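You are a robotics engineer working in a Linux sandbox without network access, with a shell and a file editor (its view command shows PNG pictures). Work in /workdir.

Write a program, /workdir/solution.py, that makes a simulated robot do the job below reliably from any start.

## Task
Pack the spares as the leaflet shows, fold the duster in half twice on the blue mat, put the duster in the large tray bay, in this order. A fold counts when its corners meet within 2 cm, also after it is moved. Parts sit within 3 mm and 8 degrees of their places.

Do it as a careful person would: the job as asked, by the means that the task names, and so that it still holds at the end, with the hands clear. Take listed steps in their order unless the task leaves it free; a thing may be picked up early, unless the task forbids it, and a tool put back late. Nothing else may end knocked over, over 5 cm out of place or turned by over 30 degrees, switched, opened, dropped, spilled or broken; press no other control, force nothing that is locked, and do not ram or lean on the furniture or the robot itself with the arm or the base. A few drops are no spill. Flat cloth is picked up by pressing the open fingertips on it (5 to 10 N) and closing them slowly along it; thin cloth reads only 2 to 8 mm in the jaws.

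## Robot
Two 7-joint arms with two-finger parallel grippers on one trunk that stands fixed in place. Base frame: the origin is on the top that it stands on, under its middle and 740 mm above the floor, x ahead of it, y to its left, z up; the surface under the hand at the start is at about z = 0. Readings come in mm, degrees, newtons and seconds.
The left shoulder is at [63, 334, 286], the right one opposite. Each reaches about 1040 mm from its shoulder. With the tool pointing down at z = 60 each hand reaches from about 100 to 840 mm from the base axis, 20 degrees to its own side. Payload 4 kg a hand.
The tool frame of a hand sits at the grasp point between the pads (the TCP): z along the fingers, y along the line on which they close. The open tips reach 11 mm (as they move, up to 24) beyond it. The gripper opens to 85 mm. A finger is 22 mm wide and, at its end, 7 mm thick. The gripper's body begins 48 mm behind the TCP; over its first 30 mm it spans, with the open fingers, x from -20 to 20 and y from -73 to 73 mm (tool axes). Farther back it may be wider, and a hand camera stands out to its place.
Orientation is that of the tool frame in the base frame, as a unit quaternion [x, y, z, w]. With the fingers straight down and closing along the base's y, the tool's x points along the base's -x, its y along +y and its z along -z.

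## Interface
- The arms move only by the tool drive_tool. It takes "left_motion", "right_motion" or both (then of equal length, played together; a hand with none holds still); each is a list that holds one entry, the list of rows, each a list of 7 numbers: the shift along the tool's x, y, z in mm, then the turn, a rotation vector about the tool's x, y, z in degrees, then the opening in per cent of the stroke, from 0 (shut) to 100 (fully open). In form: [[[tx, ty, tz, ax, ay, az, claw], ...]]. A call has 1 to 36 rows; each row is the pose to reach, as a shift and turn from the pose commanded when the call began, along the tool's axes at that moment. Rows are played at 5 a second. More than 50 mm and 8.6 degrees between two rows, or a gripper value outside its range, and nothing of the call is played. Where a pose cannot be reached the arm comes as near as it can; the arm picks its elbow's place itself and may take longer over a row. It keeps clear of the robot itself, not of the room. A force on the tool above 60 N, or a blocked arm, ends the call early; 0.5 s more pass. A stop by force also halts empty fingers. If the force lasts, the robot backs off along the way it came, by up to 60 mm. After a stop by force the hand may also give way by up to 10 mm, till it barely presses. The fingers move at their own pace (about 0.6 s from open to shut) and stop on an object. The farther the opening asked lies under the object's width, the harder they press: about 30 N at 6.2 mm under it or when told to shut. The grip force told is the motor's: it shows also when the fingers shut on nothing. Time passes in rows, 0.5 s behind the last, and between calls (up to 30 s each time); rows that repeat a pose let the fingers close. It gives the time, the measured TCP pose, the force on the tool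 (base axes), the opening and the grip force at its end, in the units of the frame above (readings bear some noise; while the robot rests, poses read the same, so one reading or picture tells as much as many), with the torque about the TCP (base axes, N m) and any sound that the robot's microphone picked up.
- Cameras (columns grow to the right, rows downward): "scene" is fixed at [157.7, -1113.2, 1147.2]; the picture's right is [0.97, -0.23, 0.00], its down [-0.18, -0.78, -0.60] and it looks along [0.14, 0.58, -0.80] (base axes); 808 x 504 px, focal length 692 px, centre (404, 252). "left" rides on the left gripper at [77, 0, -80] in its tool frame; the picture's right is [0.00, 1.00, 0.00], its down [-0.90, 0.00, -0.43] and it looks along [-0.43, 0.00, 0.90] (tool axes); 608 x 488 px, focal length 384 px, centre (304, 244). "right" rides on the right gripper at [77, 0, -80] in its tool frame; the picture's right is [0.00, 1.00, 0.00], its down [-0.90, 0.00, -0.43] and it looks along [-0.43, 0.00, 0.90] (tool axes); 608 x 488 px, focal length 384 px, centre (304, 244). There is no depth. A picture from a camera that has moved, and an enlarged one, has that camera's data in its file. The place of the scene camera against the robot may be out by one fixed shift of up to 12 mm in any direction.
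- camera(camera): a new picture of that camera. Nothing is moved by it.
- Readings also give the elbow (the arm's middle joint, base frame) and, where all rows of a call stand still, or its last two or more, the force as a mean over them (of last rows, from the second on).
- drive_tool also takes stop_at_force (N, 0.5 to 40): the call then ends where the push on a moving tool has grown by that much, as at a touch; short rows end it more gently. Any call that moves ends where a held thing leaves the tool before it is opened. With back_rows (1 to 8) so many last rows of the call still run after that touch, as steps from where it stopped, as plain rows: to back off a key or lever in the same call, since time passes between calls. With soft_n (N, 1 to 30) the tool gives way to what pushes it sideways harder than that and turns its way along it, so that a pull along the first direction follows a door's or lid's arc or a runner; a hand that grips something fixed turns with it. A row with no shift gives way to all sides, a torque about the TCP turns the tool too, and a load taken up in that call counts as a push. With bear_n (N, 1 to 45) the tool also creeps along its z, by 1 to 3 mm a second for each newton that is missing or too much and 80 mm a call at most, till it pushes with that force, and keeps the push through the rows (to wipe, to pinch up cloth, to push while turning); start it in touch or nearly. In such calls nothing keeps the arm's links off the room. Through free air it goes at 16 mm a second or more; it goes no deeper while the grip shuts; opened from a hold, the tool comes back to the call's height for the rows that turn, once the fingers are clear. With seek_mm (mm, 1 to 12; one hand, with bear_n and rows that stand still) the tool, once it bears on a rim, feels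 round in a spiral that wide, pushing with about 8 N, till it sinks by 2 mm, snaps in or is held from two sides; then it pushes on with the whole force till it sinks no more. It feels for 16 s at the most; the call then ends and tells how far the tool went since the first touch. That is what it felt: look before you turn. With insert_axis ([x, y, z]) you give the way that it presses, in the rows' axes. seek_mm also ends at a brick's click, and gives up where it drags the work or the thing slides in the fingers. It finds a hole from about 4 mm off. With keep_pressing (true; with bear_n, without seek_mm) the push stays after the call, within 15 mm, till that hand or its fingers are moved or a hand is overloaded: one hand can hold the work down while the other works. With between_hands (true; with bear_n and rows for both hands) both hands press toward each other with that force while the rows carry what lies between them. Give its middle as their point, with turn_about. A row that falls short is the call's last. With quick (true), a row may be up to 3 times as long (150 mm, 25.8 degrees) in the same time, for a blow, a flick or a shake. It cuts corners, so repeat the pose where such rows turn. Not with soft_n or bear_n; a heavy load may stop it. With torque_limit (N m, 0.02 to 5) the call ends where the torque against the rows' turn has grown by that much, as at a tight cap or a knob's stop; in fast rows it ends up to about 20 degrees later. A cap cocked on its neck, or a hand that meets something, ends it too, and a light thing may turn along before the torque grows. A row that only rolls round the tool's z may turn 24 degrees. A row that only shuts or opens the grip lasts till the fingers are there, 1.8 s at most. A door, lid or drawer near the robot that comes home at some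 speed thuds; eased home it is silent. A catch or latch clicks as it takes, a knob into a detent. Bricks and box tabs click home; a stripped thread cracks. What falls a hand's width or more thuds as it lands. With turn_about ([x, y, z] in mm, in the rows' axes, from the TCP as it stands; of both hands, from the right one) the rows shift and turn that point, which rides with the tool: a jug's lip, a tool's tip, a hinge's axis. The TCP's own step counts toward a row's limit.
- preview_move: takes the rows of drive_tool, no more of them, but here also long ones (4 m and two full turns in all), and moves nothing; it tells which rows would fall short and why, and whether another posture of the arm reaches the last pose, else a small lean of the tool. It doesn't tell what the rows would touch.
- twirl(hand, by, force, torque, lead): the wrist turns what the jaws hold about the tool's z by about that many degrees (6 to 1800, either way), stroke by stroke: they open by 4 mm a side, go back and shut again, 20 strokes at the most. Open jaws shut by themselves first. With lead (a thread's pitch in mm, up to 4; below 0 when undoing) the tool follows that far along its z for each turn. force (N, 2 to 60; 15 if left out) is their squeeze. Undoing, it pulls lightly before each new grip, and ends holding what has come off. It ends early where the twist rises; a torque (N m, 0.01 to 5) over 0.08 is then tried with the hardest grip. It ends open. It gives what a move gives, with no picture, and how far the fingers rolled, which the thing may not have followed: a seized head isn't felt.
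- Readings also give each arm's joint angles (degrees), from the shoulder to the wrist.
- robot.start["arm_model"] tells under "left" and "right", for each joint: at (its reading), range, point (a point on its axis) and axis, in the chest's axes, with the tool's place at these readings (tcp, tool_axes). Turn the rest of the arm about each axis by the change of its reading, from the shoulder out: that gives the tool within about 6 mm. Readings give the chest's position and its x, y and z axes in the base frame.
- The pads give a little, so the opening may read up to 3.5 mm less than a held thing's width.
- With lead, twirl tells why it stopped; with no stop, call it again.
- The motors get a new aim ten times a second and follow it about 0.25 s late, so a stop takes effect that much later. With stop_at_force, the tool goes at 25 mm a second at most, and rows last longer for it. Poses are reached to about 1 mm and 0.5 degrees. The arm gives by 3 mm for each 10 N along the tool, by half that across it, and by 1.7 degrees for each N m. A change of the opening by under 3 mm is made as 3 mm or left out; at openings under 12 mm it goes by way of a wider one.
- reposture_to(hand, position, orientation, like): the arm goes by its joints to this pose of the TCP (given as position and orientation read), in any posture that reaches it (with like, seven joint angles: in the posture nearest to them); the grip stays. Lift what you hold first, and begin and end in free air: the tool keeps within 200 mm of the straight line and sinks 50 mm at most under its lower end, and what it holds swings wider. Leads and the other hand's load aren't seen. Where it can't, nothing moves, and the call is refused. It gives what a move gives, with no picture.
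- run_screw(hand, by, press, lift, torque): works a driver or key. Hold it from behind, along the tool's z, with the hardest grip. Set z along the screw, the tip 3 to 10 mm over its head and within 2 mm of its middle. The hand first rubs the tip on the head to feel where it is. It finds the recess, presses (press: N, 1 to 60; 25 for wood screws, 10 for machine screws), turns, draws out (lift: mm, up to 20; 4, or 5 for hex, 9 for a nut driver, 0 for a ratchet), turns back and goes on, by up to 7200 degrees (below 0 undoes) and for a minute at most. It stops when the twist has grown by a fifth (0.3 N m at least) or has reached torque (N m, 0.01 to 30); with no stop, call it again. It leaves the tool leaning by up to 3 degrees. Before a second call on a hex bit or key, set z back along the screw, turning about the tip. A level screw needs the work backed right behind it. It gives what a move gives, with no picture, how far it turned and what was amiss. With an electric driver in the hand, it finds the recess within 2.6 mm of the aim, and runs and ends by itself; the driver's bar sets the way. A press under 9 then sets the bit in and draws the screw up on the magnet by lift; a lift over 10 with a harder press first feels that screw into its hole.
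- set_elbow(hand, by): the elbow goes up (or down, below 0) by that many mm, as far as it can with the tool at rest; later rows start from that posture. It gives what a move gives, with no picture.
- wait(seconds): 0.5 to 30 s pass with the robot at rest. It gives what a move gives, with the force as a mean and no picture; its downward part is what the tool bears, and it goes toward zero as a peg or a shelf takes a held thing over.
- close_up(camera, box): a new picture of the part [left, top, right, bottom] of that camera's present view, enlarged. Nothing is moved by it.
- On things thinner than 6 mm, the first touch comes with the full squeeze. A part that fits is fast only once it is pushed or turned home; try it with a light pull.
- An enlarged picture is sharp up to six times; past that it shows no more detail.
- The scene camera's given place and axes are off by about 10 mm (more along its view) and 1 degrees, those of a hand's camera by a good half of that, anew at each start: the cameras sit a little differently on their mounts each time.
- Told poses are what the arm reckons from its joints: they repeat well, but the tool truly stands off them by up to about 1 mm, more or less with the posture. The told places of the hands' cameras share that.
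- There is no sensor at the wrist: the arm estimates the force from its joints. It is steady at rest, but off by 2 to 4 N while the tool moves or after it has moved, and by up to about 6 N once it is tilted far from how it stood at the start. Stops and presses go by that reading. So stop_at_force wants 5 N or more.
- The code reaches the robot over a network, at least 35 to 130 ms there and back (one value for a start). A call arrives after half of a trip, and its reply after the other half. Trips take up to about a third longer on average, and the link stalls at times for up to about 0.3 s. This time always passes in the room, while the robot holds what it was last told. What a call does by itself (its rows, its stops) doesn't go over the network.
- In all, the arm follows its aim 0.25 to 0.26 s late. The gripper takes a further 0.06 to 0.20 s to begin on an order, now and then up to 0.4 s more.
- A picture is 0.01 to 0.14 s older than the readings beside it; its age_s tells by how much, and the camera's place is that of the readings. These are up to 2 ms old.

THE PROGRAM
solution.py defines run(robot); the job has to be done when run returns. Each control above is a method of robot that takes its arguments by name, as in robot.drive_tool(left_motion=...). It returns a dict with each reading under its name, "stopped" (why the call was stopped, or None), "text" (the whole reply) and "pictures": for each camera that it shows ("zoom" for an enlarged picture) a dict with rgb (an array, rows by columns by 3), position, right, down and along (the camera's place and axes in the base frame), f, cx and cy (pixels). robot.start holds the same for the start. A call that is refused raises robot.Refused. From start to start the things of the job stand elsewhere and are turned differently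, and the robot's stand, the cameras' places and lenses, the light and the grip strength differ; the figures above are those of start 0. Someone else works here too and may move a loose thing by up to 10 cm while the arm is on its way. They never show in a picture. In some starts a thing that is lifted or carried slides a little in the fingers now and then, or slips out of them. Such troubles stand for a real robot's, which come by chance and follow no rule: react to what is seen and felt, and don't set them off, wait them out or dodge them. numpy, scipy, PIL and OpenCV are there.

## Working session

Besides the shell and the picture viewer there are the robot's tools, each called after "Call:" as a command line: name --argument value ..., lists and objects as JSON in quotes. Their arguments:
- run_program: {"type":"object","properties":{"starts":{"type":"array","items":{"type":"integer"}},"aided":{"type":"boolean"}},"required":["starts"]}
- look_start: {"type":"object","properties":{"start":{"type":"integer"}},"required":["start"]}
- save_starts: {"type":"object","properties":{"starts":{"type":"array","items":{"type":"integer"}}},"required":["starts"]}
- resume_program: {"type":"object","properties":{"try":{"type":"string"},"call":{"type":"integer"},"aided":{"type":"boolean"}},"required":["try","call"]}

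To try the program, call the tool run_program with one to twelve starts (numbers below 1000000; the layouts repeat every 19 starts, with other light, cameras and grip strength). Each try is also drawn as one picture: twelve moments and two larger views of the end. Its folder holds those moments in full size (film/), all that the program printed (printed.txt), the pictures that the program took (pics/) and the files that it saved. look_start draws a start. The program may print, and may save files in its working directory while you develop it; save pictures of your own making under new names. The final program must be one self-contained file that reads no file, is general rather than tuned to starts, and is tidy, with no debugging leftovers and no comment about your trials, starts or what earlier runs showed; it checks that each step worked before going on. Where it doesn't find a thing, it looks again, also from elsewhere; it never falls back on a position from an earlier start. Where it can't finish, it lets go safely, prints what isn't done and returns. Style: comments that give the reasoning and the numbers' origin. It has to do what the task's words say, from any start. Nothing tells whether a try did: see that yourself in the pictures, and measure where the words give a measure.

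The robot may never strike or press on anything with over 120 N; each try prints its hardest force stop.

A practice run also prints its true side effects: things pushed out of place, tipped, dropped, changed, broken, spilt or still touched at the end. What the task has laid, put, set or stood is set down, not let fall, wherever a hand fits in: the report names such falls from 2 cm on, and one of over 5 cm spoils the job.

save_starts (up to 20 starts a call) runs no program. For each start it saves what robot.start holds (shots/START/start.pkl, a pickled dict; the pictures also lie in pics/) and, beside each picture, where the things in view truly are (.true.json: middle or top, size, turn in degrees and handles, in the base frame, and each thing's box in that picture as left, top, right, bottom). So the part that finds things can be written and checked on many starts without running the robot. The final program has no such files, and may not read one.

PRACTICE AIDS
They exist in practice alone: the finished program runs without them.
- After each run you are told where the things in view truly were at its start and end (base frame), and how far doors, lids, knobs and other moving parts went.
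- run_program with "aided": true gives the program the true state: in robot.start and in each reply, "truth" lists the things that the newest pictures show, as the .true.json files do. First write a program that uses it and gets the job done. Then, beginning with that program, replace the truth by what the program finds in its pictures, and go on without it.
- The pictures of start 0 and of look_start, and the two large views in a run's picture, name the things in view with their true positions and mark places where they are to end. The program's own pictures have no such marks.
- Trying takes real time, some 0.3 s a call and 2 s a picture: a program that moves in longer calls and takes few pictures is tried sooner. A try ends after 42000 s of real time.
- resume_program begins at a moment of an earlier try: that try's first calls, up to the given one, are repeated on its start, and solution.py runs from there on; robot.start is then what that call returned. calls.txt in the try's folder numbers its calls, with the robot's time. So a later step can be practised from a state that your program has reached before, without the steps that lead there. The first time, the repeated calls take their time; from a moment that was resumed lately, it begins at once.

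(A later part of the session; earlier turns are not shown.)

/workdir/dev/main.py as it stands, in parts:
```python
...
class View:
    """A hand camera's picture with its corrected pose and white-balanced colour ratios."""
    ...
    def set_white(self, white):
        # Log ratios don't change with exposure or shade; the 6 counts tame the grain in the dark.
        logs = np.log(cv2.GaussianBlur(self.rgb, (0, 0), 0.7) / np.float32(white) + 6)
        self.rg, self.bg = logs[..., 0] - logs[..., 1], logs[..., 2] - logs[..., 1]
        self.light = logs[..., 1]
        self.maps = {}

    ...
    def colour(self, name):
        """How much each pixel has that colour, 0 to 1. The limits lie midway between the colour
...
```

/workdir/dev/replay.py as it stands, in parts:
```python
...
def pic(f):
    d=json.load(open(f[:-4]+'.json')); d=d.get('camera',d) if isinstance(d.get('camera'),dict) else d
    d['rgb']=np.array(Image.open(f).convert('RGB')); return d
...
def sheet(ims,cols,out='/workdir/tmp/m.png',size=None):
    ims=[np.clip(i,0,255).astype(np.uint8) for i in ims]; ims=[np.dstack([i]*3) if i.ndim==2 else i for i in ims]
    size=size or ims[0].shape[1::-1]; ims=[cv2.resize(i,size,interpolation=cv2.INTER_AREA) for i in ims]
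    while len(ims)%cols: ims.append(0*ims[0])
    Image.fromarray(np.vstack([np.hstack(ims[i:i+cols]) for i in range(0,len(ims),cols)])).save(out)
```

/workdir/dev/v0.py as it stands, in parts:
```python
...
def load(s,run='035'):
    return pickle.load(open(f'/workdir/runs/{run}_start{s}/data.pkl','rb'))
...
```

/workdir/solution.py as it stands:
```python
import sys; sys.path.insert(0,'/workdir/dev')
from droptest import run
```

```bash
cd /workdir && for n in 006 007 008 011 012 015; do echo "=== $n"; cat runs/${n}_start13/solution.py; cat runs/${n}_start13/printed.txt | cut -c1-170; done
```

```text
=== 006
import sys; sys.path.insert(0,'/workdir/dev')
from base import *
def run(robot):
    g=Rig(robot); M=Mat((124,-166))
    R=down(135)
    def cs(tag):
        d=g.duster(); print(tag,M.inv(d['own_corners']).round().astype(int).tolist(),d['lies_open']); return np.array(d['own_corners'])
    g.go(left=[((300,-60,330),None),((222,-118,150),R,60)],right=[((450,-450,330),down(60)),((450,-450,330),R)])
    g.go(left=((222,-118,35),R),step=20)
    g.grip(n=3,left=0)
    g.go(left=[((222,-118,250),R),(M(150,130,400),R)],step=25,hold=5)
    g.go(left=[(M(-220,130,40),R)],step=20); g.st()
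    g.go(right=view_pose(M(40,130),400,135,15)); g.st(); g.pic('right'); C=cs('tail')
    c=C[np.argmax(C@U)]
    p=c-U*22
    pinch(g,'right',p,R); g.pic('right'); cs('pinched')
    d=np.linalg.norm((g.cmd['right'][0]-g.cmd['left'][0])[:2]); print('d',d)
    def pair(v,z,d,ur=150): return dict(left=(M(ur-d,v,z),R),right=(M(ur,v,z),R))
    ur=M.inv(g.cmd['right'][0])[0]
    g.go(**pair(130,100,d,ur),step=25); g.pic('right'); g.st()
    g.go(**pair(130,310,d),step=25); g.pic('scene'); cs('hang'); g.st()
    g.go(**pair(-20,310,d),step=25,hold=3); g.st()
    g.go(**pair(200,40,d),step=20); g.st()
    g.grip(n=3,left=50)
    g.go(left=[(M(150-d,200,150),R),view_pose(M(-40,70),450,135,0)]); g.st(); g.pic('left'); cs('laid'); g.pic('scene')
 t 25.4 | l [60.6 81.4 40.2] F[0.  0.1 0.9] w2.4 g17.9 q[98, 28, 11, 143, -27, 11, -17] | r [ 450.1 -450.   329.5] F[2.1 0.7 1.1] w85.2 g0.1 q[-1, 14, 21, 87, -5, 80, -22
 t 28.1 | l [60.5 81.1 40. ] F[0.7 0.2 0.8] w2.4 g18.4 q[98, 28, 11, 143, -27, 11, -17] | r [ 273.7 -132.1  293.8] F[ 2.1  1.5 -0.8] w85.2 g0.0 q[37, 0, -17, 110, 11, 72,
tail [[21, 226, 16], [-27, 72, 5], [-115, 122, 26], [-101, 159, 38]] 0.28
  STOP stopped in row 7 (right hand): the force on the tool changed by as much as was asked; the commanded pose now lies on the row's line, as far along as the tool got [
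touch t 32.6 | l [60.5 81.1 40. ] F[0.8 0.  0.7] w2.4 g17.1 q[98, 28, 11, 143, -27, 11, -17] | r [282.4  -5.4  23.2] F[1.2 0.6 0.5] w45.2 g0.2 q[48, 39, -11, 116, 17, 26,
pinched t 36.1 | l [60.5 81.1 40. ] F[0.6 0.  0.6] w2.4 g17.6 q[98, 28, 11, 143, -27, 11, -17] | r [282.2  -4.9  25.2] F[ 0.4 -0.1  7.8] w2.4 g20.9 q[46, 39, -12, 116, 16
pinched [[15, 227, 21], [-28, 71, 6], [-114, 122, 27], [-102, 161, 40]] 0.28
d 238.06492842499918
 t 37.9 | l [ 46.1  95.7 100.2] F[ 0.5 -1.5 -0.4] w2.4 g18.0 q[115, 14, 26, 142, -14, 26, -31] | r [215.  -74.   96.9] F[ 0.8  0.9 -0.7] w2.4 g20.9 q[46, 21, -16, 130, 11
hang [[170, 130, 303], [35, 132, 72], [-34, 74, 219], [-33, 76, 197]] 0.14
 t 41.0 | l [153.9 -12.  309.5] F[-0.5  0.6 -0.1] w2.4 g17.9 q[107, 8, 38, 99, -5, 75, -24] | r [ 323.1 -181.6  306.7] F[0.3 0.1 0.1] w2.4 g21.1 q[19, 0, -10, 106, 0, 73,
  OFF right 4.2 [ 216.8 -287.6  306.1] [ 215.9 -286.2  310. ]
 t 43.6 | l [  47.4 -117.9  309.4] F[ 1.2 -1.5  0. ] w2.4 g17.4 q[114, 21, 33, 83, -11, 79, -36] | r [ 216.8 -287.6  306.1] F[1.4 0.8 1. ] w2.4 g21.4 q[14, -20, 0, 122, 0
  OFF right 4.3 [ 371.5 -130.6   35.7] [ 371.5 -130.6   40. ]
 t 47.9 | l [203.4  38.   40.3] F[ 0.2 -0.2  1. ] w2.4 g17.5 q[79, 32, 21, 129, -29, 23, 11] | r [ 371.5 -130.6   35.7] F[0.8 0.7 0.8] w2.4 g21.1 q[28, 35, -5, 121, 7, 25
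 t 51.8 | l [120.  -63.9 345. ] F[ 1.8 -0.2  0.2] w42.4 g0.1 q[117, -1, 21, 106, 23, 60, -60] | r [ 371.4 -130.8   36.1] F[0.7 1.  0.9] w2.4 g20.1 q[28, 35, -5, 121, 7, 2
laid [[168, 201, 32], [39, 19, 4], [-66, 100, 12], [-8, 109, 15]] 0.41
=== 007
import sys; sys.path.insert(0,'/workdir/dev')
from base import *
def run(robot):
    g=Rig(robot); M=g.M=Mat((124,-166))
    R=down(135)
    g.pic('left'); C=g.cs('start')
    c1,c2=C[0],C[1]
    e=(c1-c2); e[2]=0; e/=np.linalg.norm(e); n=np.array([-e[1],e[0],0])
    yaw=np.degrees(np.arctan2(e[1],e[0]))+180
    print(yaw)
    pinch(g,'left',c2+e*16+n*14,down(yaw)); g.pic('left'); g.cs('pinched')
    d=np.linalg.norm((g.cmd['right'][0]-g.cmd['left'][0])[:2]); print('d',d)
    def pair(v,z,d,ur=140): return dict(left=(M(ur-d,v,z),R),right=(M(ur,v,z),R))
    g.go(left=(g.cmd['left'][0]+[0,0,80],None),right=(g.cmd['right'][0]+[0,0,70],None),step=25)
    g.go(**pair(130,300,d),step=25,hold=3); g.pic('scene'); g.cs('hang'); g.st()
    for dd in (10,20,30):
        g.go(**pair(130,300,d+dd),hold=2); g.st(d+dd)
    g.pic('scene'); g.cs('hang'); g.pic('left'); g.pic('right')
    d+=15
    g.go(**pair(-70,270,d),step=25,hold=3); g.st()
    g.go(**pair(170,36,d),step=15); g.st()
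    g.grip(n=3,left=50,right=50)
    g.go(**pair(170,150,d))
    g.go(left=[view_pose(M(0,50),450,135,0)],right=[((450,-450,330),R)]); g.pic('left'); g.cs('laid'); g.pic('scene')
start [[168, 201, 32], [39, 19, 4], [-66, 100, 12], [-8, 109, 15]] 0.41 top 48.0
189.54676692140384
touch | l [39, 40, 27] F[-0.4, 0.0, 0.7] w45.6
pinched | l [37, 41, 28] F[-0.1, 3.1, 7.5] w2.8
pinched [[168, 201, 32], [28, 28, 5], [-67, 95, 4], [-10, 103, 13]] 0.42 top 45.0
d 195.175818174281
hang [[158, 131, 296], [-73, 129, 276], [-83, 127, 28], [-25, 130, 109]] 0.11 top 296.0
 | l [-56, 129, 300] F[-0.9, 0.2, 0.0] w2.4 | r [140, 131, 300] F[3.0, -1.0, -0.5] w2.4
205.175818174281 | l [-65, 130, 299] F[0.8, -0.7, 0.6] w2.4 | r [140, 130, 300] F[3.0, -0.9, -0.5] w2.4
215.175818174281 | l [-75, 129, 300] F[1.2, -1.2, 1.3] w2.4 | r [140, 130, 300] F[2.9, -0.9, -0.5] w2.4
225.175818174281 | l [-85, 129, 299] F[0.6, -0.5, 0.5] w2.4 | r [140, 131, 300] F[2.7, -0.8, -0.5] w2.4
hang [[158, 131, 296], [-103, 129, 276], [-93, 117, 30], [122, 153, 93]] 0.14 top 296.0
 | l [-71, -71, 269] F[0.4, 0.6, 0.8] w2.4 | r [140, -69, 270] F[2.8, 0.5, 0.4] w2.4
 | l [-70, 171, 35] F[-0.2, -0.6, -0.4] w2.4 | r [139, 170, 36] F[-0.2, 0.1, 0.2] w2.4
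laid [[152, 193, 18], [-83, 184, 18], [-96, -40, 4], [129, 30, 9]] 0.64 top 36.0
=== 008
import sys; sys.path.insert(0,'/workdir/dev')
from base import *
def run(robot):
    g=Rig(robot); M=g.M=Mat((124,-166))
    R=down(135)
    g.pic('left'); C=g.cs('start')
    c1,c2=C[0],C[1]
    g.go(left=(M(-70,170,150),R),right=(M(140,170,200),R))
    pinch(g,'left',c2+U*16-V*10,R,w=40); 
    pinch(g,'right',c1-U*16-V*8,R,w=40); g.pic('right'); g.cs('pinched')
    d=np.linalg.norm((g.cmd['right'][0]-g.cmd['left'][0])[:2]); print('d',d)
    def pair(v,z,d,ur=140): return dict(left=(M(ur-d,v,z),R),right=(M(ur,v,z),R))
    g.go(**pair(130,300,d),step=25,hold=3); g.pic('scene'); g.cs('hang'); g.st()
    for dd in (220,230,240,250):
        g.go(**pair(130,300,dd),hold=2); g.st(dd); g.pic('scene'); g.cs('hang')
    d=230
    g.go(**pair(130,300,d))
    g.go(**pair(-70,280,d),step=25,hold=3); g.st()
    g.go(**pair(170,36,d),step=15); g.st()
    g.grip(n=3,left=50,right=50)
    g.go(**pair(170,150,d))
    g.go(left=[view_pose(M(0,50),450,135,0)],right=[((450,-450,330),R)]); g.pic('left'); g.cs('laid')
start [[152, 193, 18], [-83, 184, 18], [-96, -40, 4], [129, 30, 9]] 0.64 top 36.0
touch | l [-66, 174, 27] F[0.4, -0.5, 1.1] w39.6
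pinched | l [-65, 171, 28] F[-2.4, -3.1, 6.7] w8.0
touch | r [137, 186, 25] F[0.5, 1.5, 0.8] w39.6
pinched | r [137, 189, 27] F[3.8, 3.8, 5.5] w2.8
pinched [[145, 192, 1], [-83, 173, 20], [-114, -40, 4], [130, 28, 10]] 0.65 top 32.0
d 202.77203949262827
hang [[146, 128, 272], [-83, 132, 291], [-131, 158, 71], [129, 114, 71]] 0.16 top 294.0
 | l [-64, 131, 300] F[1.3, -0.6, 0.9] w3.2 | r [139, 127, 296] F[1.7, -2.5, -0.5] w2.8
220 | l [-79, 130, 300] F[1.3, -0.2, 0.0] w3.2 | r [140, 130, 299] F[1.5, 1.4, 1.9] w2.8
hang [[146, 131, 275], [-98, 131, 291], [-140, 139, 69], [124, 117, 72]] 0.14 top 296.0
230 | l [-89, 130, 300] F[2.3, -2.2, -0.8] w3.2 | r [139, 130, 299] F[0.5, 2.4, 1.8] w2.8
hang [[146, 131, 275], [-107, 131, 291], [-146, 131, 68], [117, 112, 63]] 0.14 top 295.0
240 | l [-97, 130, 300] F[4.2, -4.0, -0.3] w3.2 | r [138, 129, 299] F[-0.6, 3.1, 1.5] w2.8
hang [[146, 130, 276], [-116, 132, 291], [-152, 132, 68], [110, 113, 63]] 0.14 top 294.0
250 | l [-106, 130, 301] F[6.1, -5.6, -0.1] w3.2 | r [139, 130, 300] F[-4.8, 5.8, 0.1] w2.8
hang [[148, 131, 282], [-125, 131, 292], [-159, 136, 70], [107, 121, 61]] 0.14 top 294.0
 | l [-90, -70, 281] F[1.4, 0.6, 1.1] w3.2 | r [139, -70, 279] F[0.4, -0.5, 0.5] w2.8
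 | l [-89, 169, 36] F[1.7, -0.2, 0.7] w3.2 | r [139, 170, 36] F[0.1, 0.9, 0.4] w2.8
laid [[150, 181, 11], [-109, 182, 21], [-151, -18, 4], [120, -20, 12]] 0.71 top 31.0
=== 011
import sys; sys.path.insert(0,'/workdir/dev')
from base import *
def run(robot):
    g=Rig(robot); M=g.M=Mat((124,-166))
    R=down(135); RL=down(135,35,135)
    g.pic('left'); C=g.cs('start')
    c1,c2=C[3],C[2]
    g.go(left=(M(-120,30,200),R),right=(M(140,60,200),RL))
    print(pinch(g,'left',c2+U*16+V*6,R,w=45))
    print(pinch(g,'right',c1-U*12+V*6,RL,w=45)); g.pic('right'); g.cs('pinched')
    d=np.linalg.norm((g.cmd['right'][0]-g.cmd['left'][0])[:2]); print('d',d)
    def pair(v,z,d,ur=150,RR=R): return dict(left=(M(ur-d,v,z),R),right=(M(ur,v,z),RR))
    g.go(**pair(50,150,d,RR=down(135,15,135)),step=25)
    g.go(**pair(130,330,d),step=25,hold=3); g.pic('scene'); g.cs('hang'); g.st()
    g.go(**pair(-70,300,d),step=25,hold=3); g.cs('near')
    g.go(**pair(190,32,d),step=15); g.st(); g.cs('down')
    g.grip(n=3,left=40,right=40); g.cs('open')
    g.go(**pair(190,150,d))
    g.go(left=[view_pose(M(0,50),450,135,0)],right=[((450,-450,330),R)]); g.pic('left'); g.cs('laid')
start [[150, 181, 11], [-109, 182, 21], [-151, -18, 4], [120, -20, 12]] 0.71 top 31.0
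zt26.4 z28.6 F7.9 w3.6 dt8.4
zt28.3 z29.1 F5.7 w8.8 dt3.3
pinched [[151, 151, 8], [-108, 183, 21], [-148, -11, 4], [110, -16, 21]] 0.71 top 31.0
d 243.60814846798536
hang [[186, 128, 68], [-87, 136, 70], [-106, 132, 304], [151, 131, 323]] 0.07 top 323.0
 | l [-94, 132, 330] F[2.8, -2.6, -0.5] w2.4 | r [148, 130, 330] F[-3.4, 2.6, -2.0] w2.8
near [[186, -53, 38], [-86, -49, 40], [-104, -70, 275], [152, -70, 292]] 0.09 top 292.0
 | l [-92, 187, 31] F[2.4, -3.1, 1.7] w2.4 | r [150, 190, 34] F[-1.4, 0.9, 6.6] w3.6
down [[186, -30, 8], [-84, -22, 5], [-105, 187, 5], [154, 191, 27]] 0.83 top 27.0
open [[186, -30, 8], [-84, -22, 5], [-98, 202, 17], [155, 207, 31]] 0.9 top 31.0
laid [[186, -30, 8], [-84, -22, 5], [-98, 202, 17], [162, 234, 1]] 0.91 top 18.0
=== 012
import sys; sys.path.insert(0,'/workdir/dev')
from base import *
def run(robot):
    g=Rig(robot); M=g.M=Mat((124,-166))
    R=down(135); RL=down(135,25,135)
    g.pic('left'); C=g.cs('start')
    c1,c2=C[0],C[1]
    g.go(left=(M(-70,30,200),R),right=(M(170,60,200),RL))
    print(pinch(g,'left',c2+U*16+V*6,R,w=45))
    print(pinch(g,'right',c1-U*14+V*6,RL,w=45)); g.cs('pinched')
    d=np.linalg.norm((g.cmd['right'][0]-g.cmd['left'][0])[:2]); print('d',d)
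    def pair(*vz,ur=160): return dict(left=[(M(ur-d,v,z),R) for v,z in vz],right=[(M(ur,v,z),leaned(M(ur,v,z))) for v,z in vz])
    g.go(**pair((80,150),(200,320)),step=25,hold=3); g.cs('hang')
    g.go(**pair((195,280),(100,185),(30,110),(-40,40)),step=15); g.cs('down'); g.st()
    g.grip(n=3,left=40,right=40)
    g.go(**pair((-20,150),(100,200)))
    g.go(left=[view_pose(M(20,70),450,135,0)],right=[(M(300,100,300),R)]); g.pic('left'); C=g.cs('laid')
    c1,c2=C[3],C[2]
    g.go(left=(M(-70,150,200),R),right=(M(170,150,200),R))
    e=(c1-c2); e[2]=0; e/=np.linalg.norm(e); n=np.array([-e[1],e[0],0]); Re=down(np.degrees(np.arctan2(e[1],e[0]))+180)
    print(pinch(g,'left',c2+e*16-n*6,Re,w=45))
    print(pinch(g,'right',c1-e*16-n*6,Re,w=45)); g.cs('pinched'); g.st()
    d=np.linalg.norm((g.cmd['right'][0]-g.cmd['left'][0])[:2]); print('d',d)
    g.go(**pair((130,150),(205,320)),step=25,hold=3); g.cs('hang'); g.st()
    g.go(**pair((200,280),(100,185),(20,105),(-60,40)),step=15); g.cs('down'); g.st(); g.pic('scene')
    g.go(**pair((-40,95),(10,140),(60,150)),step=15); C=g.cs('top'); g.pic('left'); g.pic('right')
    b=M.inv(C); vt=(b[0,1]+b[1,1])/2-6; ur=b[0,0]-16
    g.go(**pair((vt-50,120),(vt-15,75),(vt,33),ur=ur),step=12); g.cs('placed'); g.st()
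    g.grip(n=4,left=53,right=53); g.cs('open')
    g.go(**pair((vt,150),ur=ur),step=15)
    g.go(left=[view_pose(M(20,70),450,135,0)],right=[(M(300,100,300),R)]); g.pic('left'); C=g.cs('folded')
start [[186, -30, 8], [-84, -22, 5], [-98, 202, 17], [162, 234, 1]] 0.91 top 18.0
zt26.3 z28.9 F7.0 w10.4 dt3.2
zt28.7 z29.4 F6.6 w3.6 dt8.0
pinched [[181, -25, 4], [-85, -17, 6], [-101, 203, 16], [165, 223, 1]] 0.89 top 20.0
d 240.1715428605146
hang [[178, 199, 299], [-95, 198, 298], [-105, 202, 69], [160, 177, 53]] 0.1 top 312.0
down [[179, -49, 23], [-93, -39, 16], [-100, 182, 18], [164, 197, 2]] 0.89 top 30.0
 | l [-79, -39, 39] F[1.4, -0.3, 0.7] w10.4 | r [160, -41, 40] F[1.8, 0.6, -1.5] w2.4
laid [[182, -69, 7], [-87, -63, 5], [-100, 181, 18], [164, 197, 2]] 0.94 top 19.0
zt26.4 z28.8 F6.4 w4.0 dt9.4
zt25.9 z28.2 F7.4 w9.2 dt4.4
pinched [[180, -55, 4], [-94, -54, 4], [-100, 173, 12], [153, 192, 12]] 0.88 top 23.0
 | l [-83, 174, 30] F[-0.9, -0.7, 0.9] w2.0 | r [148, 188, 28] F[-3.4, -3.7, 7.4] w9.2
d 231.6968925126101
hang [[163, 188, 45], [-102, 215, 78], [-89, 206, 302], [165, 211, 297]] 0.11 top 313.0
 | l [-72, 206, 320] F[0.4, 0.6, -1.9] w2.0 | r [161, 207, 318] F[0.8, -0.4, 0.7] w8.8
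down [[160, 173, 4], [-97, 144, 18], [-88, -59, 24], [166, -67, 19]] 0.82 top 40.0
 | l [-71, -60, 41] F[0.5, -0.1, 1.0] w2.0 | r [161, -60, 40] F[2.4, -0.4, 1.7] w8.8
top [[160, 173, 4], [-97, 144, 18], [-88, 61, 134], [164, 64, 127]] 0.46 top 143.0
placed [[171, 181, 4], [-87, 146, 5], [-105, 153, 16], [148, 156, 12]] 0.44 top 27.0
 | l [-88, 152, 33] F[-0.5, 0.2, 0.9] w2.0 | r [144, 152, 33] F[1.6, 1.4, 1.0] w8.8
open [[171, 181, 4], [-88, 142, 9], [-112, 160, 18], [148, 172, 8]] 0.46 top 26.0
folded [[171, 181, 4], [-88, 144, 11], [-112, 165, 17], [148, 172, 8]] 0.46 top 26.0
=== 015
import sys; sys.path.insert(0,'/workdir/dev')
from base import *
def run(robot):
    g=Rig(robot); M=g.M=Mat((124,-166)); R=down(135)
    g.pic('left'); g.cs('start')
    g.go(left=view_pose(M(-90,165,5),190,135,35)); g.pic('left')
    n=lambda x:x/np.linalg.norm(x)
    g.go(left=(M(-60,130,100),R))
    print(stroke(g,'left',M(-80,140),-U*10+V*70,R,depth=31.5)); g.cs('sweep 2mm above')
    g.go(left=view_pose(M(-90,165,5),190,135,35)); g.pic('left')
    g.go(left=(M(-60,130,100),R))
    print(stroke(g,'left',M(-88,188),V*0.1,R,f=10)); g.cs('press')
    print(stroke(g,'left',M(40,-10),-V*25,R,f=3)); g.cs('drag all 3N')
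    print(stroke(g,'left',M(-40,-40),-V*15,R,f=1.5)); g.cs('drag all 1.5N')
    g.go(left=view_pose(M(40,60,5),400,135,0)); g.pic('left')
start [[182, -69, 7], [-87, -63, 5], [-100, 181, 18], [164, 197, 2]] 0.94 top 19.0
zt28.9 z30.4 F[0.0, -0.4, 1.5]
sweep 2mm above [[170, -65, 9], [-96, -57, 4], [-103, 213, 7], [163, 197, 1]] 0.96 top 16.0
zt28.8 z28.4 F[-1.4, 3.1, 11.0]
press [[170, -65, 9], [-96, -57, 4], [-102, 212, 8], [163, 197, 1]] 0.96 top 16.0
zt28.6 z28.4 F[2.5, 0.6, 3.0]
drag all 3N [[173, -77, 7], [-96, -55, 4], [-98, 195, 11], [160, 192, 3]] 0.94 top 17.0
zt28.4 z28.9 F[1.2, 0.5, 3.6]
drag all 1.5N [[173, -77, 7], [-97, -60, 4], [-105, 185, 13], [160, 192, 3]] 0.95 top 17.0
```

```bash
cd /workdir && python3 -c "
import json,glob
for s in range(19):
    d=json.load(open(f'shots/{s}/pics/000_scene.true.json'))
    d=d if isinstance(d,list) else d.get('things',d)
    m=[t for t in d if t['name']=='blue mat'][0]['top']
    t=[t for t in d if t['name']=='duster'][0]
    import numpy as np
    c=np.array(t['own_corners'])-[m[0],m[1],0]
    print(s,np.c_[(c[:,0]-c[:,1])*.7071,(c[:,0]+c[:,1])*.7071,c[:,2]].round().astype(int).tolist(),t['lies_open'])
"; ls runs/006_start13/pics runs/007_start13/pics runs/008_start13/pics | grep png
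```

```text
0 [[-41, -62, 16], [37, -18, 5], [51, -3, 18], [-16, 103, 4]] 0.24
1 [[-40, -63, 16], [37, -18, 5], [52, -4, 18], [-16, 102, 4]] 0.24
000_left.png
000_right.png
000_scene.png
011_right.png
017_right.png
019_right.png
021_scene.png
027_left.png
028_scene.png
030_scene.png
031_left.png
036_left.png
039_scene.png
043_scene.png
044_left.png
045_right.png
053_left.png
054_scene.png
058_scene.png
059_left.png
070_right.png
072_scene.png
074_scene.png
076_scene.png
078_scene.png
080_scene.png
088_left.pngTraceback (most recent call last):
  File "<string>", line 6, in <module>
    m=[t for t in d if t['name']=='blue mat'][0]['top']
      ~~~~~~~~~~~~~~~~~~~~~~~~~~~~~~~~~~~~~~~^^^
IndexError: list index out of range
```

```bash
cd /workdir && cat dev/mont.py; python3 dev/mont.py tmp/m.png 3 0.75 runs/006_start13/pics/011_right.png runs/006_start13/pics/027_left.png runs/007_start13/pics/058_scene.png runs/007_start13/pics/059_left.png runs/008_start13/pics/088_left.png $(ls runs/011_start13/pics/*left.png | tail -1) ; ls runs/007_start13/pics runs/011_start13/pics | grep png | tr '\n' ' '; python3 -c "import mujoco" ; python3 -c "import numba"; nproc; which gcc g++ cc
```

```text
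import sys,glob,os
from PIL import Image,ImageDraw
# usage: mont.py out cols scale files...
out,cols,sc=sys.argv[1],int(sys.argv[2]),float(sys.argv[3]); fs=sys.argv[4:]
ims=[Image.open(f).convert('RGB') for f in fs]
w=int(max(i.size[0] for i in ims)*sc);h=int(max(i.size[1] for i in ims)*sc)
M=Image.new('RGB',(w*cols,h*((len(ims)+cols-1)//cols)))
for j,(i,f) in enumerate(zip(ims,fs)):
    i=i.resize((int(i.size[0]*sc),int(i.size[1]*sc)),Image.LANCZOS); ImageDraw.Draw(i).text((3,3),os.path.basename(f)[:-4],fill=(255,255,0))
    M.paste(i,((j%cols)*w,(j//cols)*h))
M.save(out)
030_scene.png 031_left.png 036_left.png 039_scene.png 043_scene.png 044_left.png 045_right.png 053_left.png 054_scene.png 093_left.png 094_left.png 103_right.png 107_scene.png 114_left.png 2Traceback (most recent call last):
  File "/workdir/dev/mont.py", line 5, in <module>
    ims=[Image.open(f).convert('RGB') for f in fs]
         ~~~~~~~~~~^^^
    fp = builtins.open(filename, "rb")
FileNotFoundError: [Errno 2] No such file or directory: 'runs/007_start13/pics/058_scene.png'
Traceback (most recent call last):
  File "<string>", line 1, in <module>
    import numba
ModuleNotFoundError: No module named 'numba'
which: no gcc in (/usr/local/sbin:/usr/local/bin:/usr/sbin:/usr/bin:/sbin:/bin)
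which: no g++ in (/usr/local/sbin:/usr/local/bin:/usr/sbin:/usr/bin:/sbin:/bin)
which: no cc in (/usr/local/sbin:/usr/local/bin:/usr/sbin:/usr/bin:/sbin:/bin)
```

View /workdir/tmp/m.png

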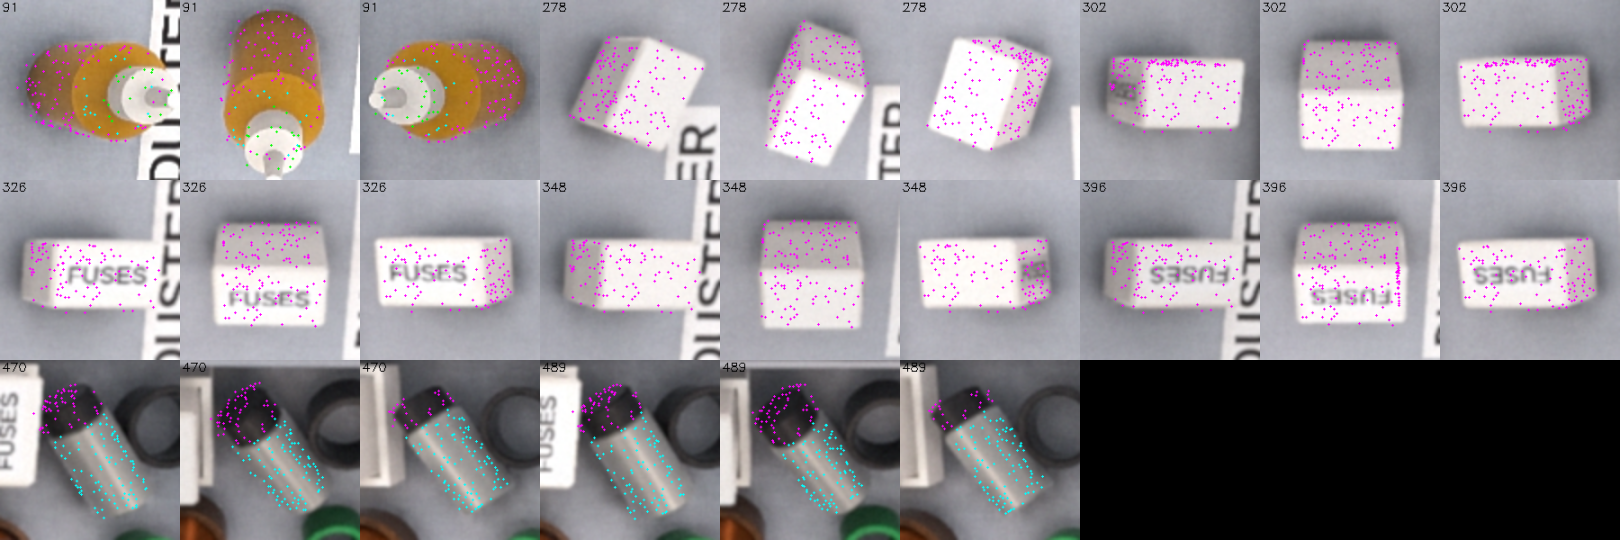

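```bash
cd /workdir && python3 dev/mont.py tmp/m.png 3 0.66 runs/006_start13/pics/011_right.png runs/006_start13/pics/027_left.png runs/007_start13/pics/043_scene.png runs/007_start13/pics/053_left.png runs/008_start13/pics/088_left.png runs/011_start13/pics/114_left.png 2>&1 | tail -1; ls runs/008_start13/pics | grep png | tr '\n' ' '
```

```text
058_scene.png 059_left.png 070_right.png 072_scene.png 074_scene.png 076_scene.png 078_scene.png 080_scene.png 088_left.png 
```

View /workdir/tmp/m.png

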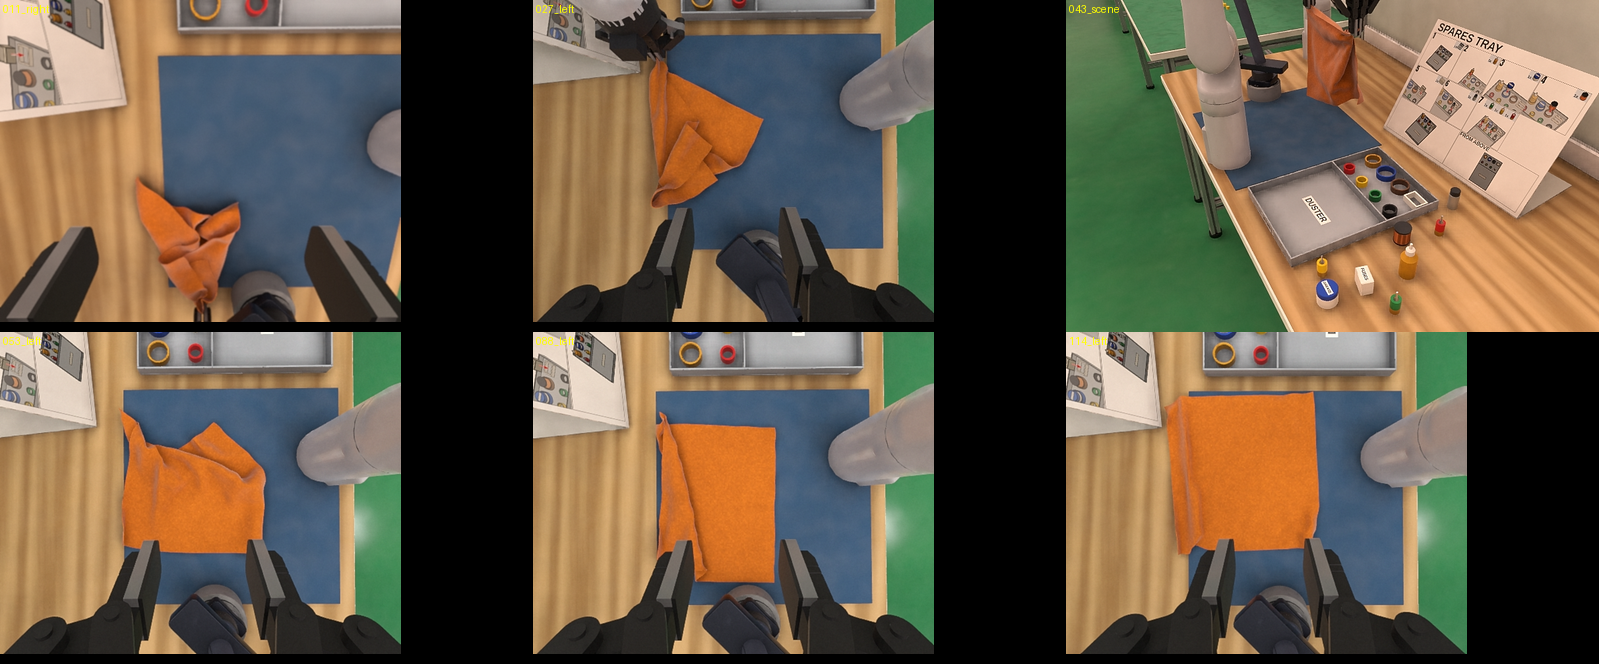

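```bash
cd /workdir
cat > tmp/a.py <<'E'
import sys; sys.path.insert(0,'/workdir/dev')
from replay import *
ims=[]
for f in ['006_start13/pics/011_right','007_start13/pics/053_left','011_start13/pics/114_left','008_start13/pics/088_left']:
    v=View(pic('/workdir/runs/'+f+'.png'))
    m=v.colour('mat')>.9; g=np.median(v.rgb[m],0); w=g/g[1]/np.exp([-.28-.03,0,.24+.02]); v.set_white(w)
    d=v.rg-v.bg; c=d>1.1
    print(f,w.round(2).tolist(),np.percentile(v.rg[c],[2,50,98]).round(2).tolist(),np.percentile(v.bg[c],[2,50,98]).round(2).tolist(),np.histogram(d,np.arange(.4,2.1,.1))[0]//100)
    ims.append(cv2.applyColorMap(np.uint8(np.clip(d*120,0,255)),cv2.COLORMAP_TURBO)[:,:,::-1])
sheet(ims,4,size=(400,320))
E
python3 tmp/a.py
```

```text
006_start13/pics/011_right [1.06, 1.0, 0.96] [0.53, 0.61, 0.84] [-1.02, -0.78, -0.47] [ 22 254 582  92  10  16  18  18  17  17  20  24   9   0   0   0]
007_start13/pics/053_left [1.0, 1.0, 0.98] [0.56, 0.62, 0.67] [-1.08, -1.02, -0.59] [ 25 235 484  89   6   8   8  10  11  16  28  48 196  19   0   0]
011_start13/pics/114_left [1.0, 1.0, 0.98] [0.57, 0.61, 0.66] [-1.08, -1.03, -0.62] [ 22 196 454  83   6  10   9   9  11  12  13  42 382  17   0   0]
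008_start13/pics/088_left [1.0, 1.0, 0.98] [0.56, 0.61, 0.67] [-1.08, -1.02, -0.61] [ 30 249 476  80   5   5   6   8  11  11  13  30 287  12   0   0]
```

View /workdir/tmp/m.png

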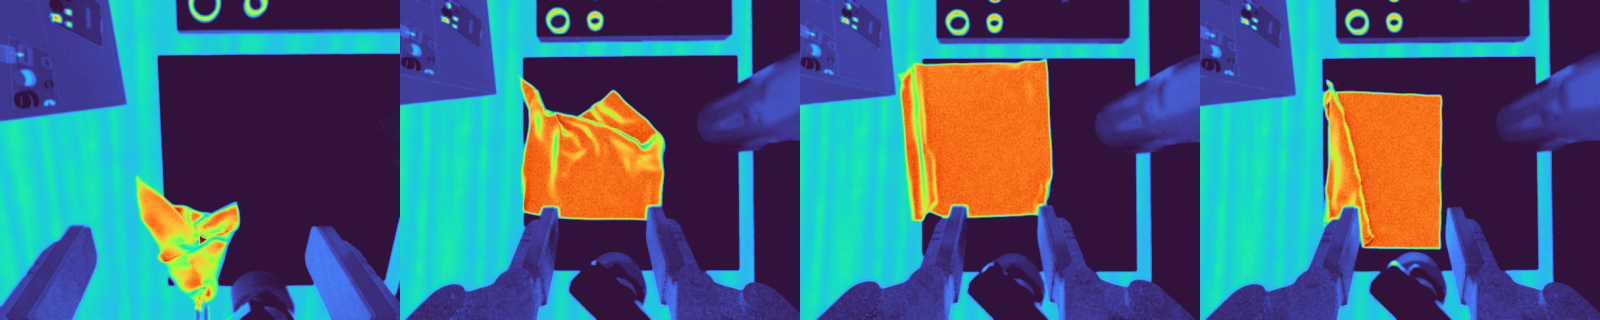

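```bash
cd /workdir && for n in 019 028 032; do echo "=== $n"; tail -n +3 runs/${n}_start13/solution.py; cat runs/${n}_start13/printed.txt | grep -v STOP | cut -c1-150; done
```

```text
=== 019
def run(robot):
    g=Rig(robot); M=g.M=Mat((124,-166)); R=down(135)
    g.pic('left'); C=g.cs('start'); g.st()
    m=M.inv(C)
    # order: near+u, near-u, far-u, far+u
    a=(m[0]+m[3])/2; b=(m[1]+m[2])/2
    e=(a-b)/np.linalg.norm(a-b)
    pa=a-e*35; pb=b+e*35
    pa[1]=m[3][1]-135; pb[1]=m[2][1]-135+4
    print(pa,pb)
    Ra=leaned(M(pa[0],pa[1],25),135,135)
    g.go(left=(M(pb[0],pb[1],150),R,45/.85),right=(M(pa[0],pa[1],150),Ra,45/.85))
    tip=Ra.apply([0,0,22]);tip[2]=0
    P={'left':M(pb[0],pb[1],42),'right':M(pa[0],pa[1],42)-tip}; Rs={'left':R,'right':Ra}
    g.go(**{h:(P[h],Rs[h]) for h in HANDS})
    for h in HANDS:
        g.go(**{h:(P[h]-[0,0,22],Rs[h])},step=3,stop_at_force=5)
    ws=[45,45]+list(np.arange(41,12.5,-4))+[0,0]
    g.play({h:[(g.cmd[h][0],Rs[h],x/.85) for x in ws] for h in HANDS},bear_n=7)
    g.st('pinched'); g.cs('pinched')
    g.go(**{h:(g.cmd[h][0]+[0,0,60],Rs[h]) for h in HANDS},step=15); g.cs('lift')
    ua=M.inv(g.cmd['right'][0])[0]; ub=M.inv(g.cmd['left'][0])[0]
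    g.go(left=(M(ub,100,190),R),right=(M(ua,100,190),Ra),step=20); g.cs('hang'); g.pic('scene')
    g.go(left=(M(ub,200,190),R),right=(M(ua,200,190),Ra),step=20); g.cs('far')
    for v,z in [(180,160),(140,125),(100,85),(60,50),(20,36)]:
        g.go(left=(M(ub,v,z),R),right=(M(ua,v,z),leaned(M(ua,v,z),135,135)),step=12); g.cs(f'v{v}')
    g.pic('scene')
    g.grip(3,left=40,right=40); g.cs('open')
    g.go(**{h:(g.cmd[h][0]+[0,0,80],None) for h in HANDS},step=15); g.cs('up')
    g.go(right=(M(300,0,300),R,0),left=(*view_pose(M(30,80),400,135,0),0)); g.pic('left'); g.cs('end'); g.pic('scene')
start [[173, -77, 7], [-97, -60, 4], [-105, 185, 13], [160, 192, 3]] 0.95 top 17.0
 | l [4, 60, 299] F[0.9, -0.5, -1.6] w0.0 | r [300, 101, 300] F[0.5, 1.3, -0.2] w34.4
[131.5  57.3   5.5] [-66.1  53.6   8. ]
pinched | l [-65, 52, 29] F[-1.4, 0.2, 6.3] w3.6 | r [138, 59, 30] F[3.5, 0.3, 6.4] w2.4
pinched [[175, -61, 4], [-96, -58, 5], [-104, 165, 14], [163, 168, 4]] 0.83 top 27.0
lift [[174, -40, 4], [-95, -43, 4], [-98, 151, 14], [170, 139, 4]] 0.69 top 86.0
hang [[175, 95, 48], [-97, 104, 51], [-98, 113, 46], [166, 100, 57]] 0.1 top 184.0
far [[173, 207, 47], [-98, 208, 54], [-98, 220, 47], [165, 210, 57]] 0.12 top 183.0
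v180 [[179, 190, 26], [-92, 177, 21], [-94, 185, 15], [173, 191, 30]] 0.09 top 160.0
v140 [[177, 162, 6], [-93, 172, 5], [-93, 181, 13], [174, 161, 4]] 0.18 top 126.0
v100 [[176, 158, 13], [-93, 169, 12], [-93, 173, 24], [170, 163, 14]] 0.29 top 88.0
v60 [[179, 155, 12], [-93, 168, 13], [-92, 173, 22], [172, 158, 13]] 0.41 top 48.0
v20 [[176, 134, 10], [-96, 137, 15], [-96, 139, 21], [167, 126, 12]] 0.45 top 33.0
open [[176, 134, 10], [-96, 137, 15], [-97, 138, 19], [168, 125, 11]] 0.49 top 23.0
up [[176, 134, 10], [-96, 137, 15], [-97, 138, 20], [168, 125, 11]] 0.5 top 23.0
end [[176, 134, 10], [-96, 137, 15], [-97, 138, 20], [168, 125, 11]] 0.5 top 23.0
=== 028
def run(robot):
    w,ins,roll,le=variant([(50,40,6,35),(46,35,7,25)])
    g=Rig(robot); M=g.M=Mat((124,-166)); R=down(225)
    g.pic('left'); C=g.cs('start')
    m=M.inv(C)
    u0=m[1:3,0].mean(); u1=(m[0,0]+m[3,0])/2; uc=(u0+u1)/2; vc=80
    g.go(left=(M(-150,350,350),down(135)))
    g.go(right=(M(u0+20,vc,150),R,w/.85))
    print(shove(g,'right',M(u0,vc),U,225,w=w,inside=ins,roll=roll)); g.cs('pinched'); g.pic('right')
    p0=M.inv(g.cmd['right'][0]); r=uc-p0[0]
    W=[]
    for t in np.linspace(0,1,9)[1:]:
        Rr=down(225,le*t,135)
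        tip=np.array([uc-(r-2*t)*np.cos(np.pi*t),vc,8+10*t+(r-12)*np.sin(np.pi*t)])
        W.append((M(*tip)-Rr.apply([0,0,24]),Rr))
    g.go(right=W,step=12); g.cs('placed'); g.st(hs=['right']); g.pic('scene')
    g.grip(2,right=22/.85); g.cs('open')
    p=g.cmd['right'][0]; R2=down(225,10,135)
    g.go(right=[(p+U*30+[0,0,4],R2),(p+U*40+[0,0,60],R2)],step=6,turn=5); g.cs('swept')
    g.go(right=(M(300,0,300),R,0)); g.go(left=(*view_pose(M(60,80),330,135,0),0)); g.pic('left'); print(spread(g.cs('end')))
VAR (50, 40, 6, 35)
start [[176, 134, 10], [-96, 137, 15], [-97, 138, 20], [168, 125, 11]] 0.5 top 23.0
zt26.5 z28.0 F6.1 w6.8 dt3.5
pinched [[176, 134, 10], [-88, 122, 26], [-86, 128, 33], [168, 125, 11]] 0.47 top 33.0
placed [[176, 134, 9], [144, 127, 41], [149, 134, 44], [173, 127, 12]] 0.26 top 44.0
 | r [156, 80, 36] F[2.5, -1.9, 1.2] w6.0
open [[176, 134, 9], [169, 134, 25], [175, 137, 24], [174, 129, 10]] 0.27 top 37.0
swept [[176, 134, 9], [173, 136, 12], [178, 136, 9], [175, 129, 10]] 0.27 top 25.0
end [[176, 134, 9], [173, 136, 12], [178, 136, 9], [175, 129, 10]] 0.27 top 25.0
[5. 3. 6. 5. 7. 7.]
=== 032
def run(robot):
    mode,at,w,ins,roll=variant([('hem',135,50,38,9),('hem',110,46,32,11),('fold',72,42,26,11)])
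    g=Rig(robot); M=g.M=Mat((124,-166)); R=down(225)
    g.pic('left'); C=g.cs('start')
    g.go(left=(M(-150,350,350),down(135)))
    if mode=='hem':
        R=down(135)
        g.go(right=(M(at,120,150),R,w/.85))
        print(shove(g,'right',M(at,137),-V,135,w=w,inside=ins,roll=roll)); print(spread(g.cs('pinched'))); g.pic('right')
        g.go(right=[(M(at,100,70),R),(M(at,70,130),R),(M(at,70,200),R)],step=15); print(spread(g.cs('hang'))); g.pic('scene')
        g.go(right=[(M(260,20,200),down(90))],step=20)
    else:
        g.go(right=(M(60,at,150),R,w/.85))
        print(shove(g,'right',M(40,at),U,225,w=w,inside=ins,roll=roll,lean=5)); g.cs('pinched'); g.pic('right')
        R=down(225,5,225)
        g.go(right=[(M(80,at,70),R),(M(130,at,130),R),(M(150,at,200),R)],step=15); print(spread(g.cs('hang'))); g.pic('scene')
        g.go(right=[(M(260,20,200),down(135))],step=20)
    g.go(right=[(M(300,-69,200),down(45,10,135)),(M(245,-69,190),down(45,10,135))],step=20)
    for u,z,l in [(250,150,10),(275,125,7),(320,90,0),(360,55,0 if mode=='hem' else -10),(390,35,0 if mode=='hem' else -25)]:
        g.go(right=(M(u,-69,z),down(45,l,135)),step=12)
    g.cs('laid'); g.pic('scene')
    g.grip(3,right=30/.85)
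    g.go(right=(g.cmd['right'][0]+[0,0,80],None),step=10)
    g.go(right=(*view_pose(M(330,-69),300,135,0),0)); g.pic('right'); print(spread(g.cs('end')))
VAR ('hem', 135, 50, 38, 9)
start [[176, 134, 9], [173, 136, 12], [178, 136, 9], [175, 129, 10]] 0.27 top 25.0
zt28.0 z29.7 F7.2 w7.2 dt3.4
pinched [[167, 109, 16], [167, 113, 20], [171, 112, 21], [168, 107, 17]] 0.22 top 32.0
[6. 7. 5. 2. 7. 6.]
hang [[167, 71, 186], [167, 76, 190], [171, 76, 190], [169, 69, 188]] 0.11 top 202.0
[7. 8. 4. 4. 8. 8.]
laid [[392, -100, 23], [395, -102, 26], [394, -108, 25], [390, -103, 25]] 0.23 top 38.0
  OFF right 9.7 [ 289.5 -428.9  189.1] [ 283.8 -423.3  194.6]
end [[414, -103, 11], [419, -101, 8], [419, -108, 6], [414, -105, 12]] 0.26 top 24.0
[6. 9. 7. 2. 8. 9.]
```

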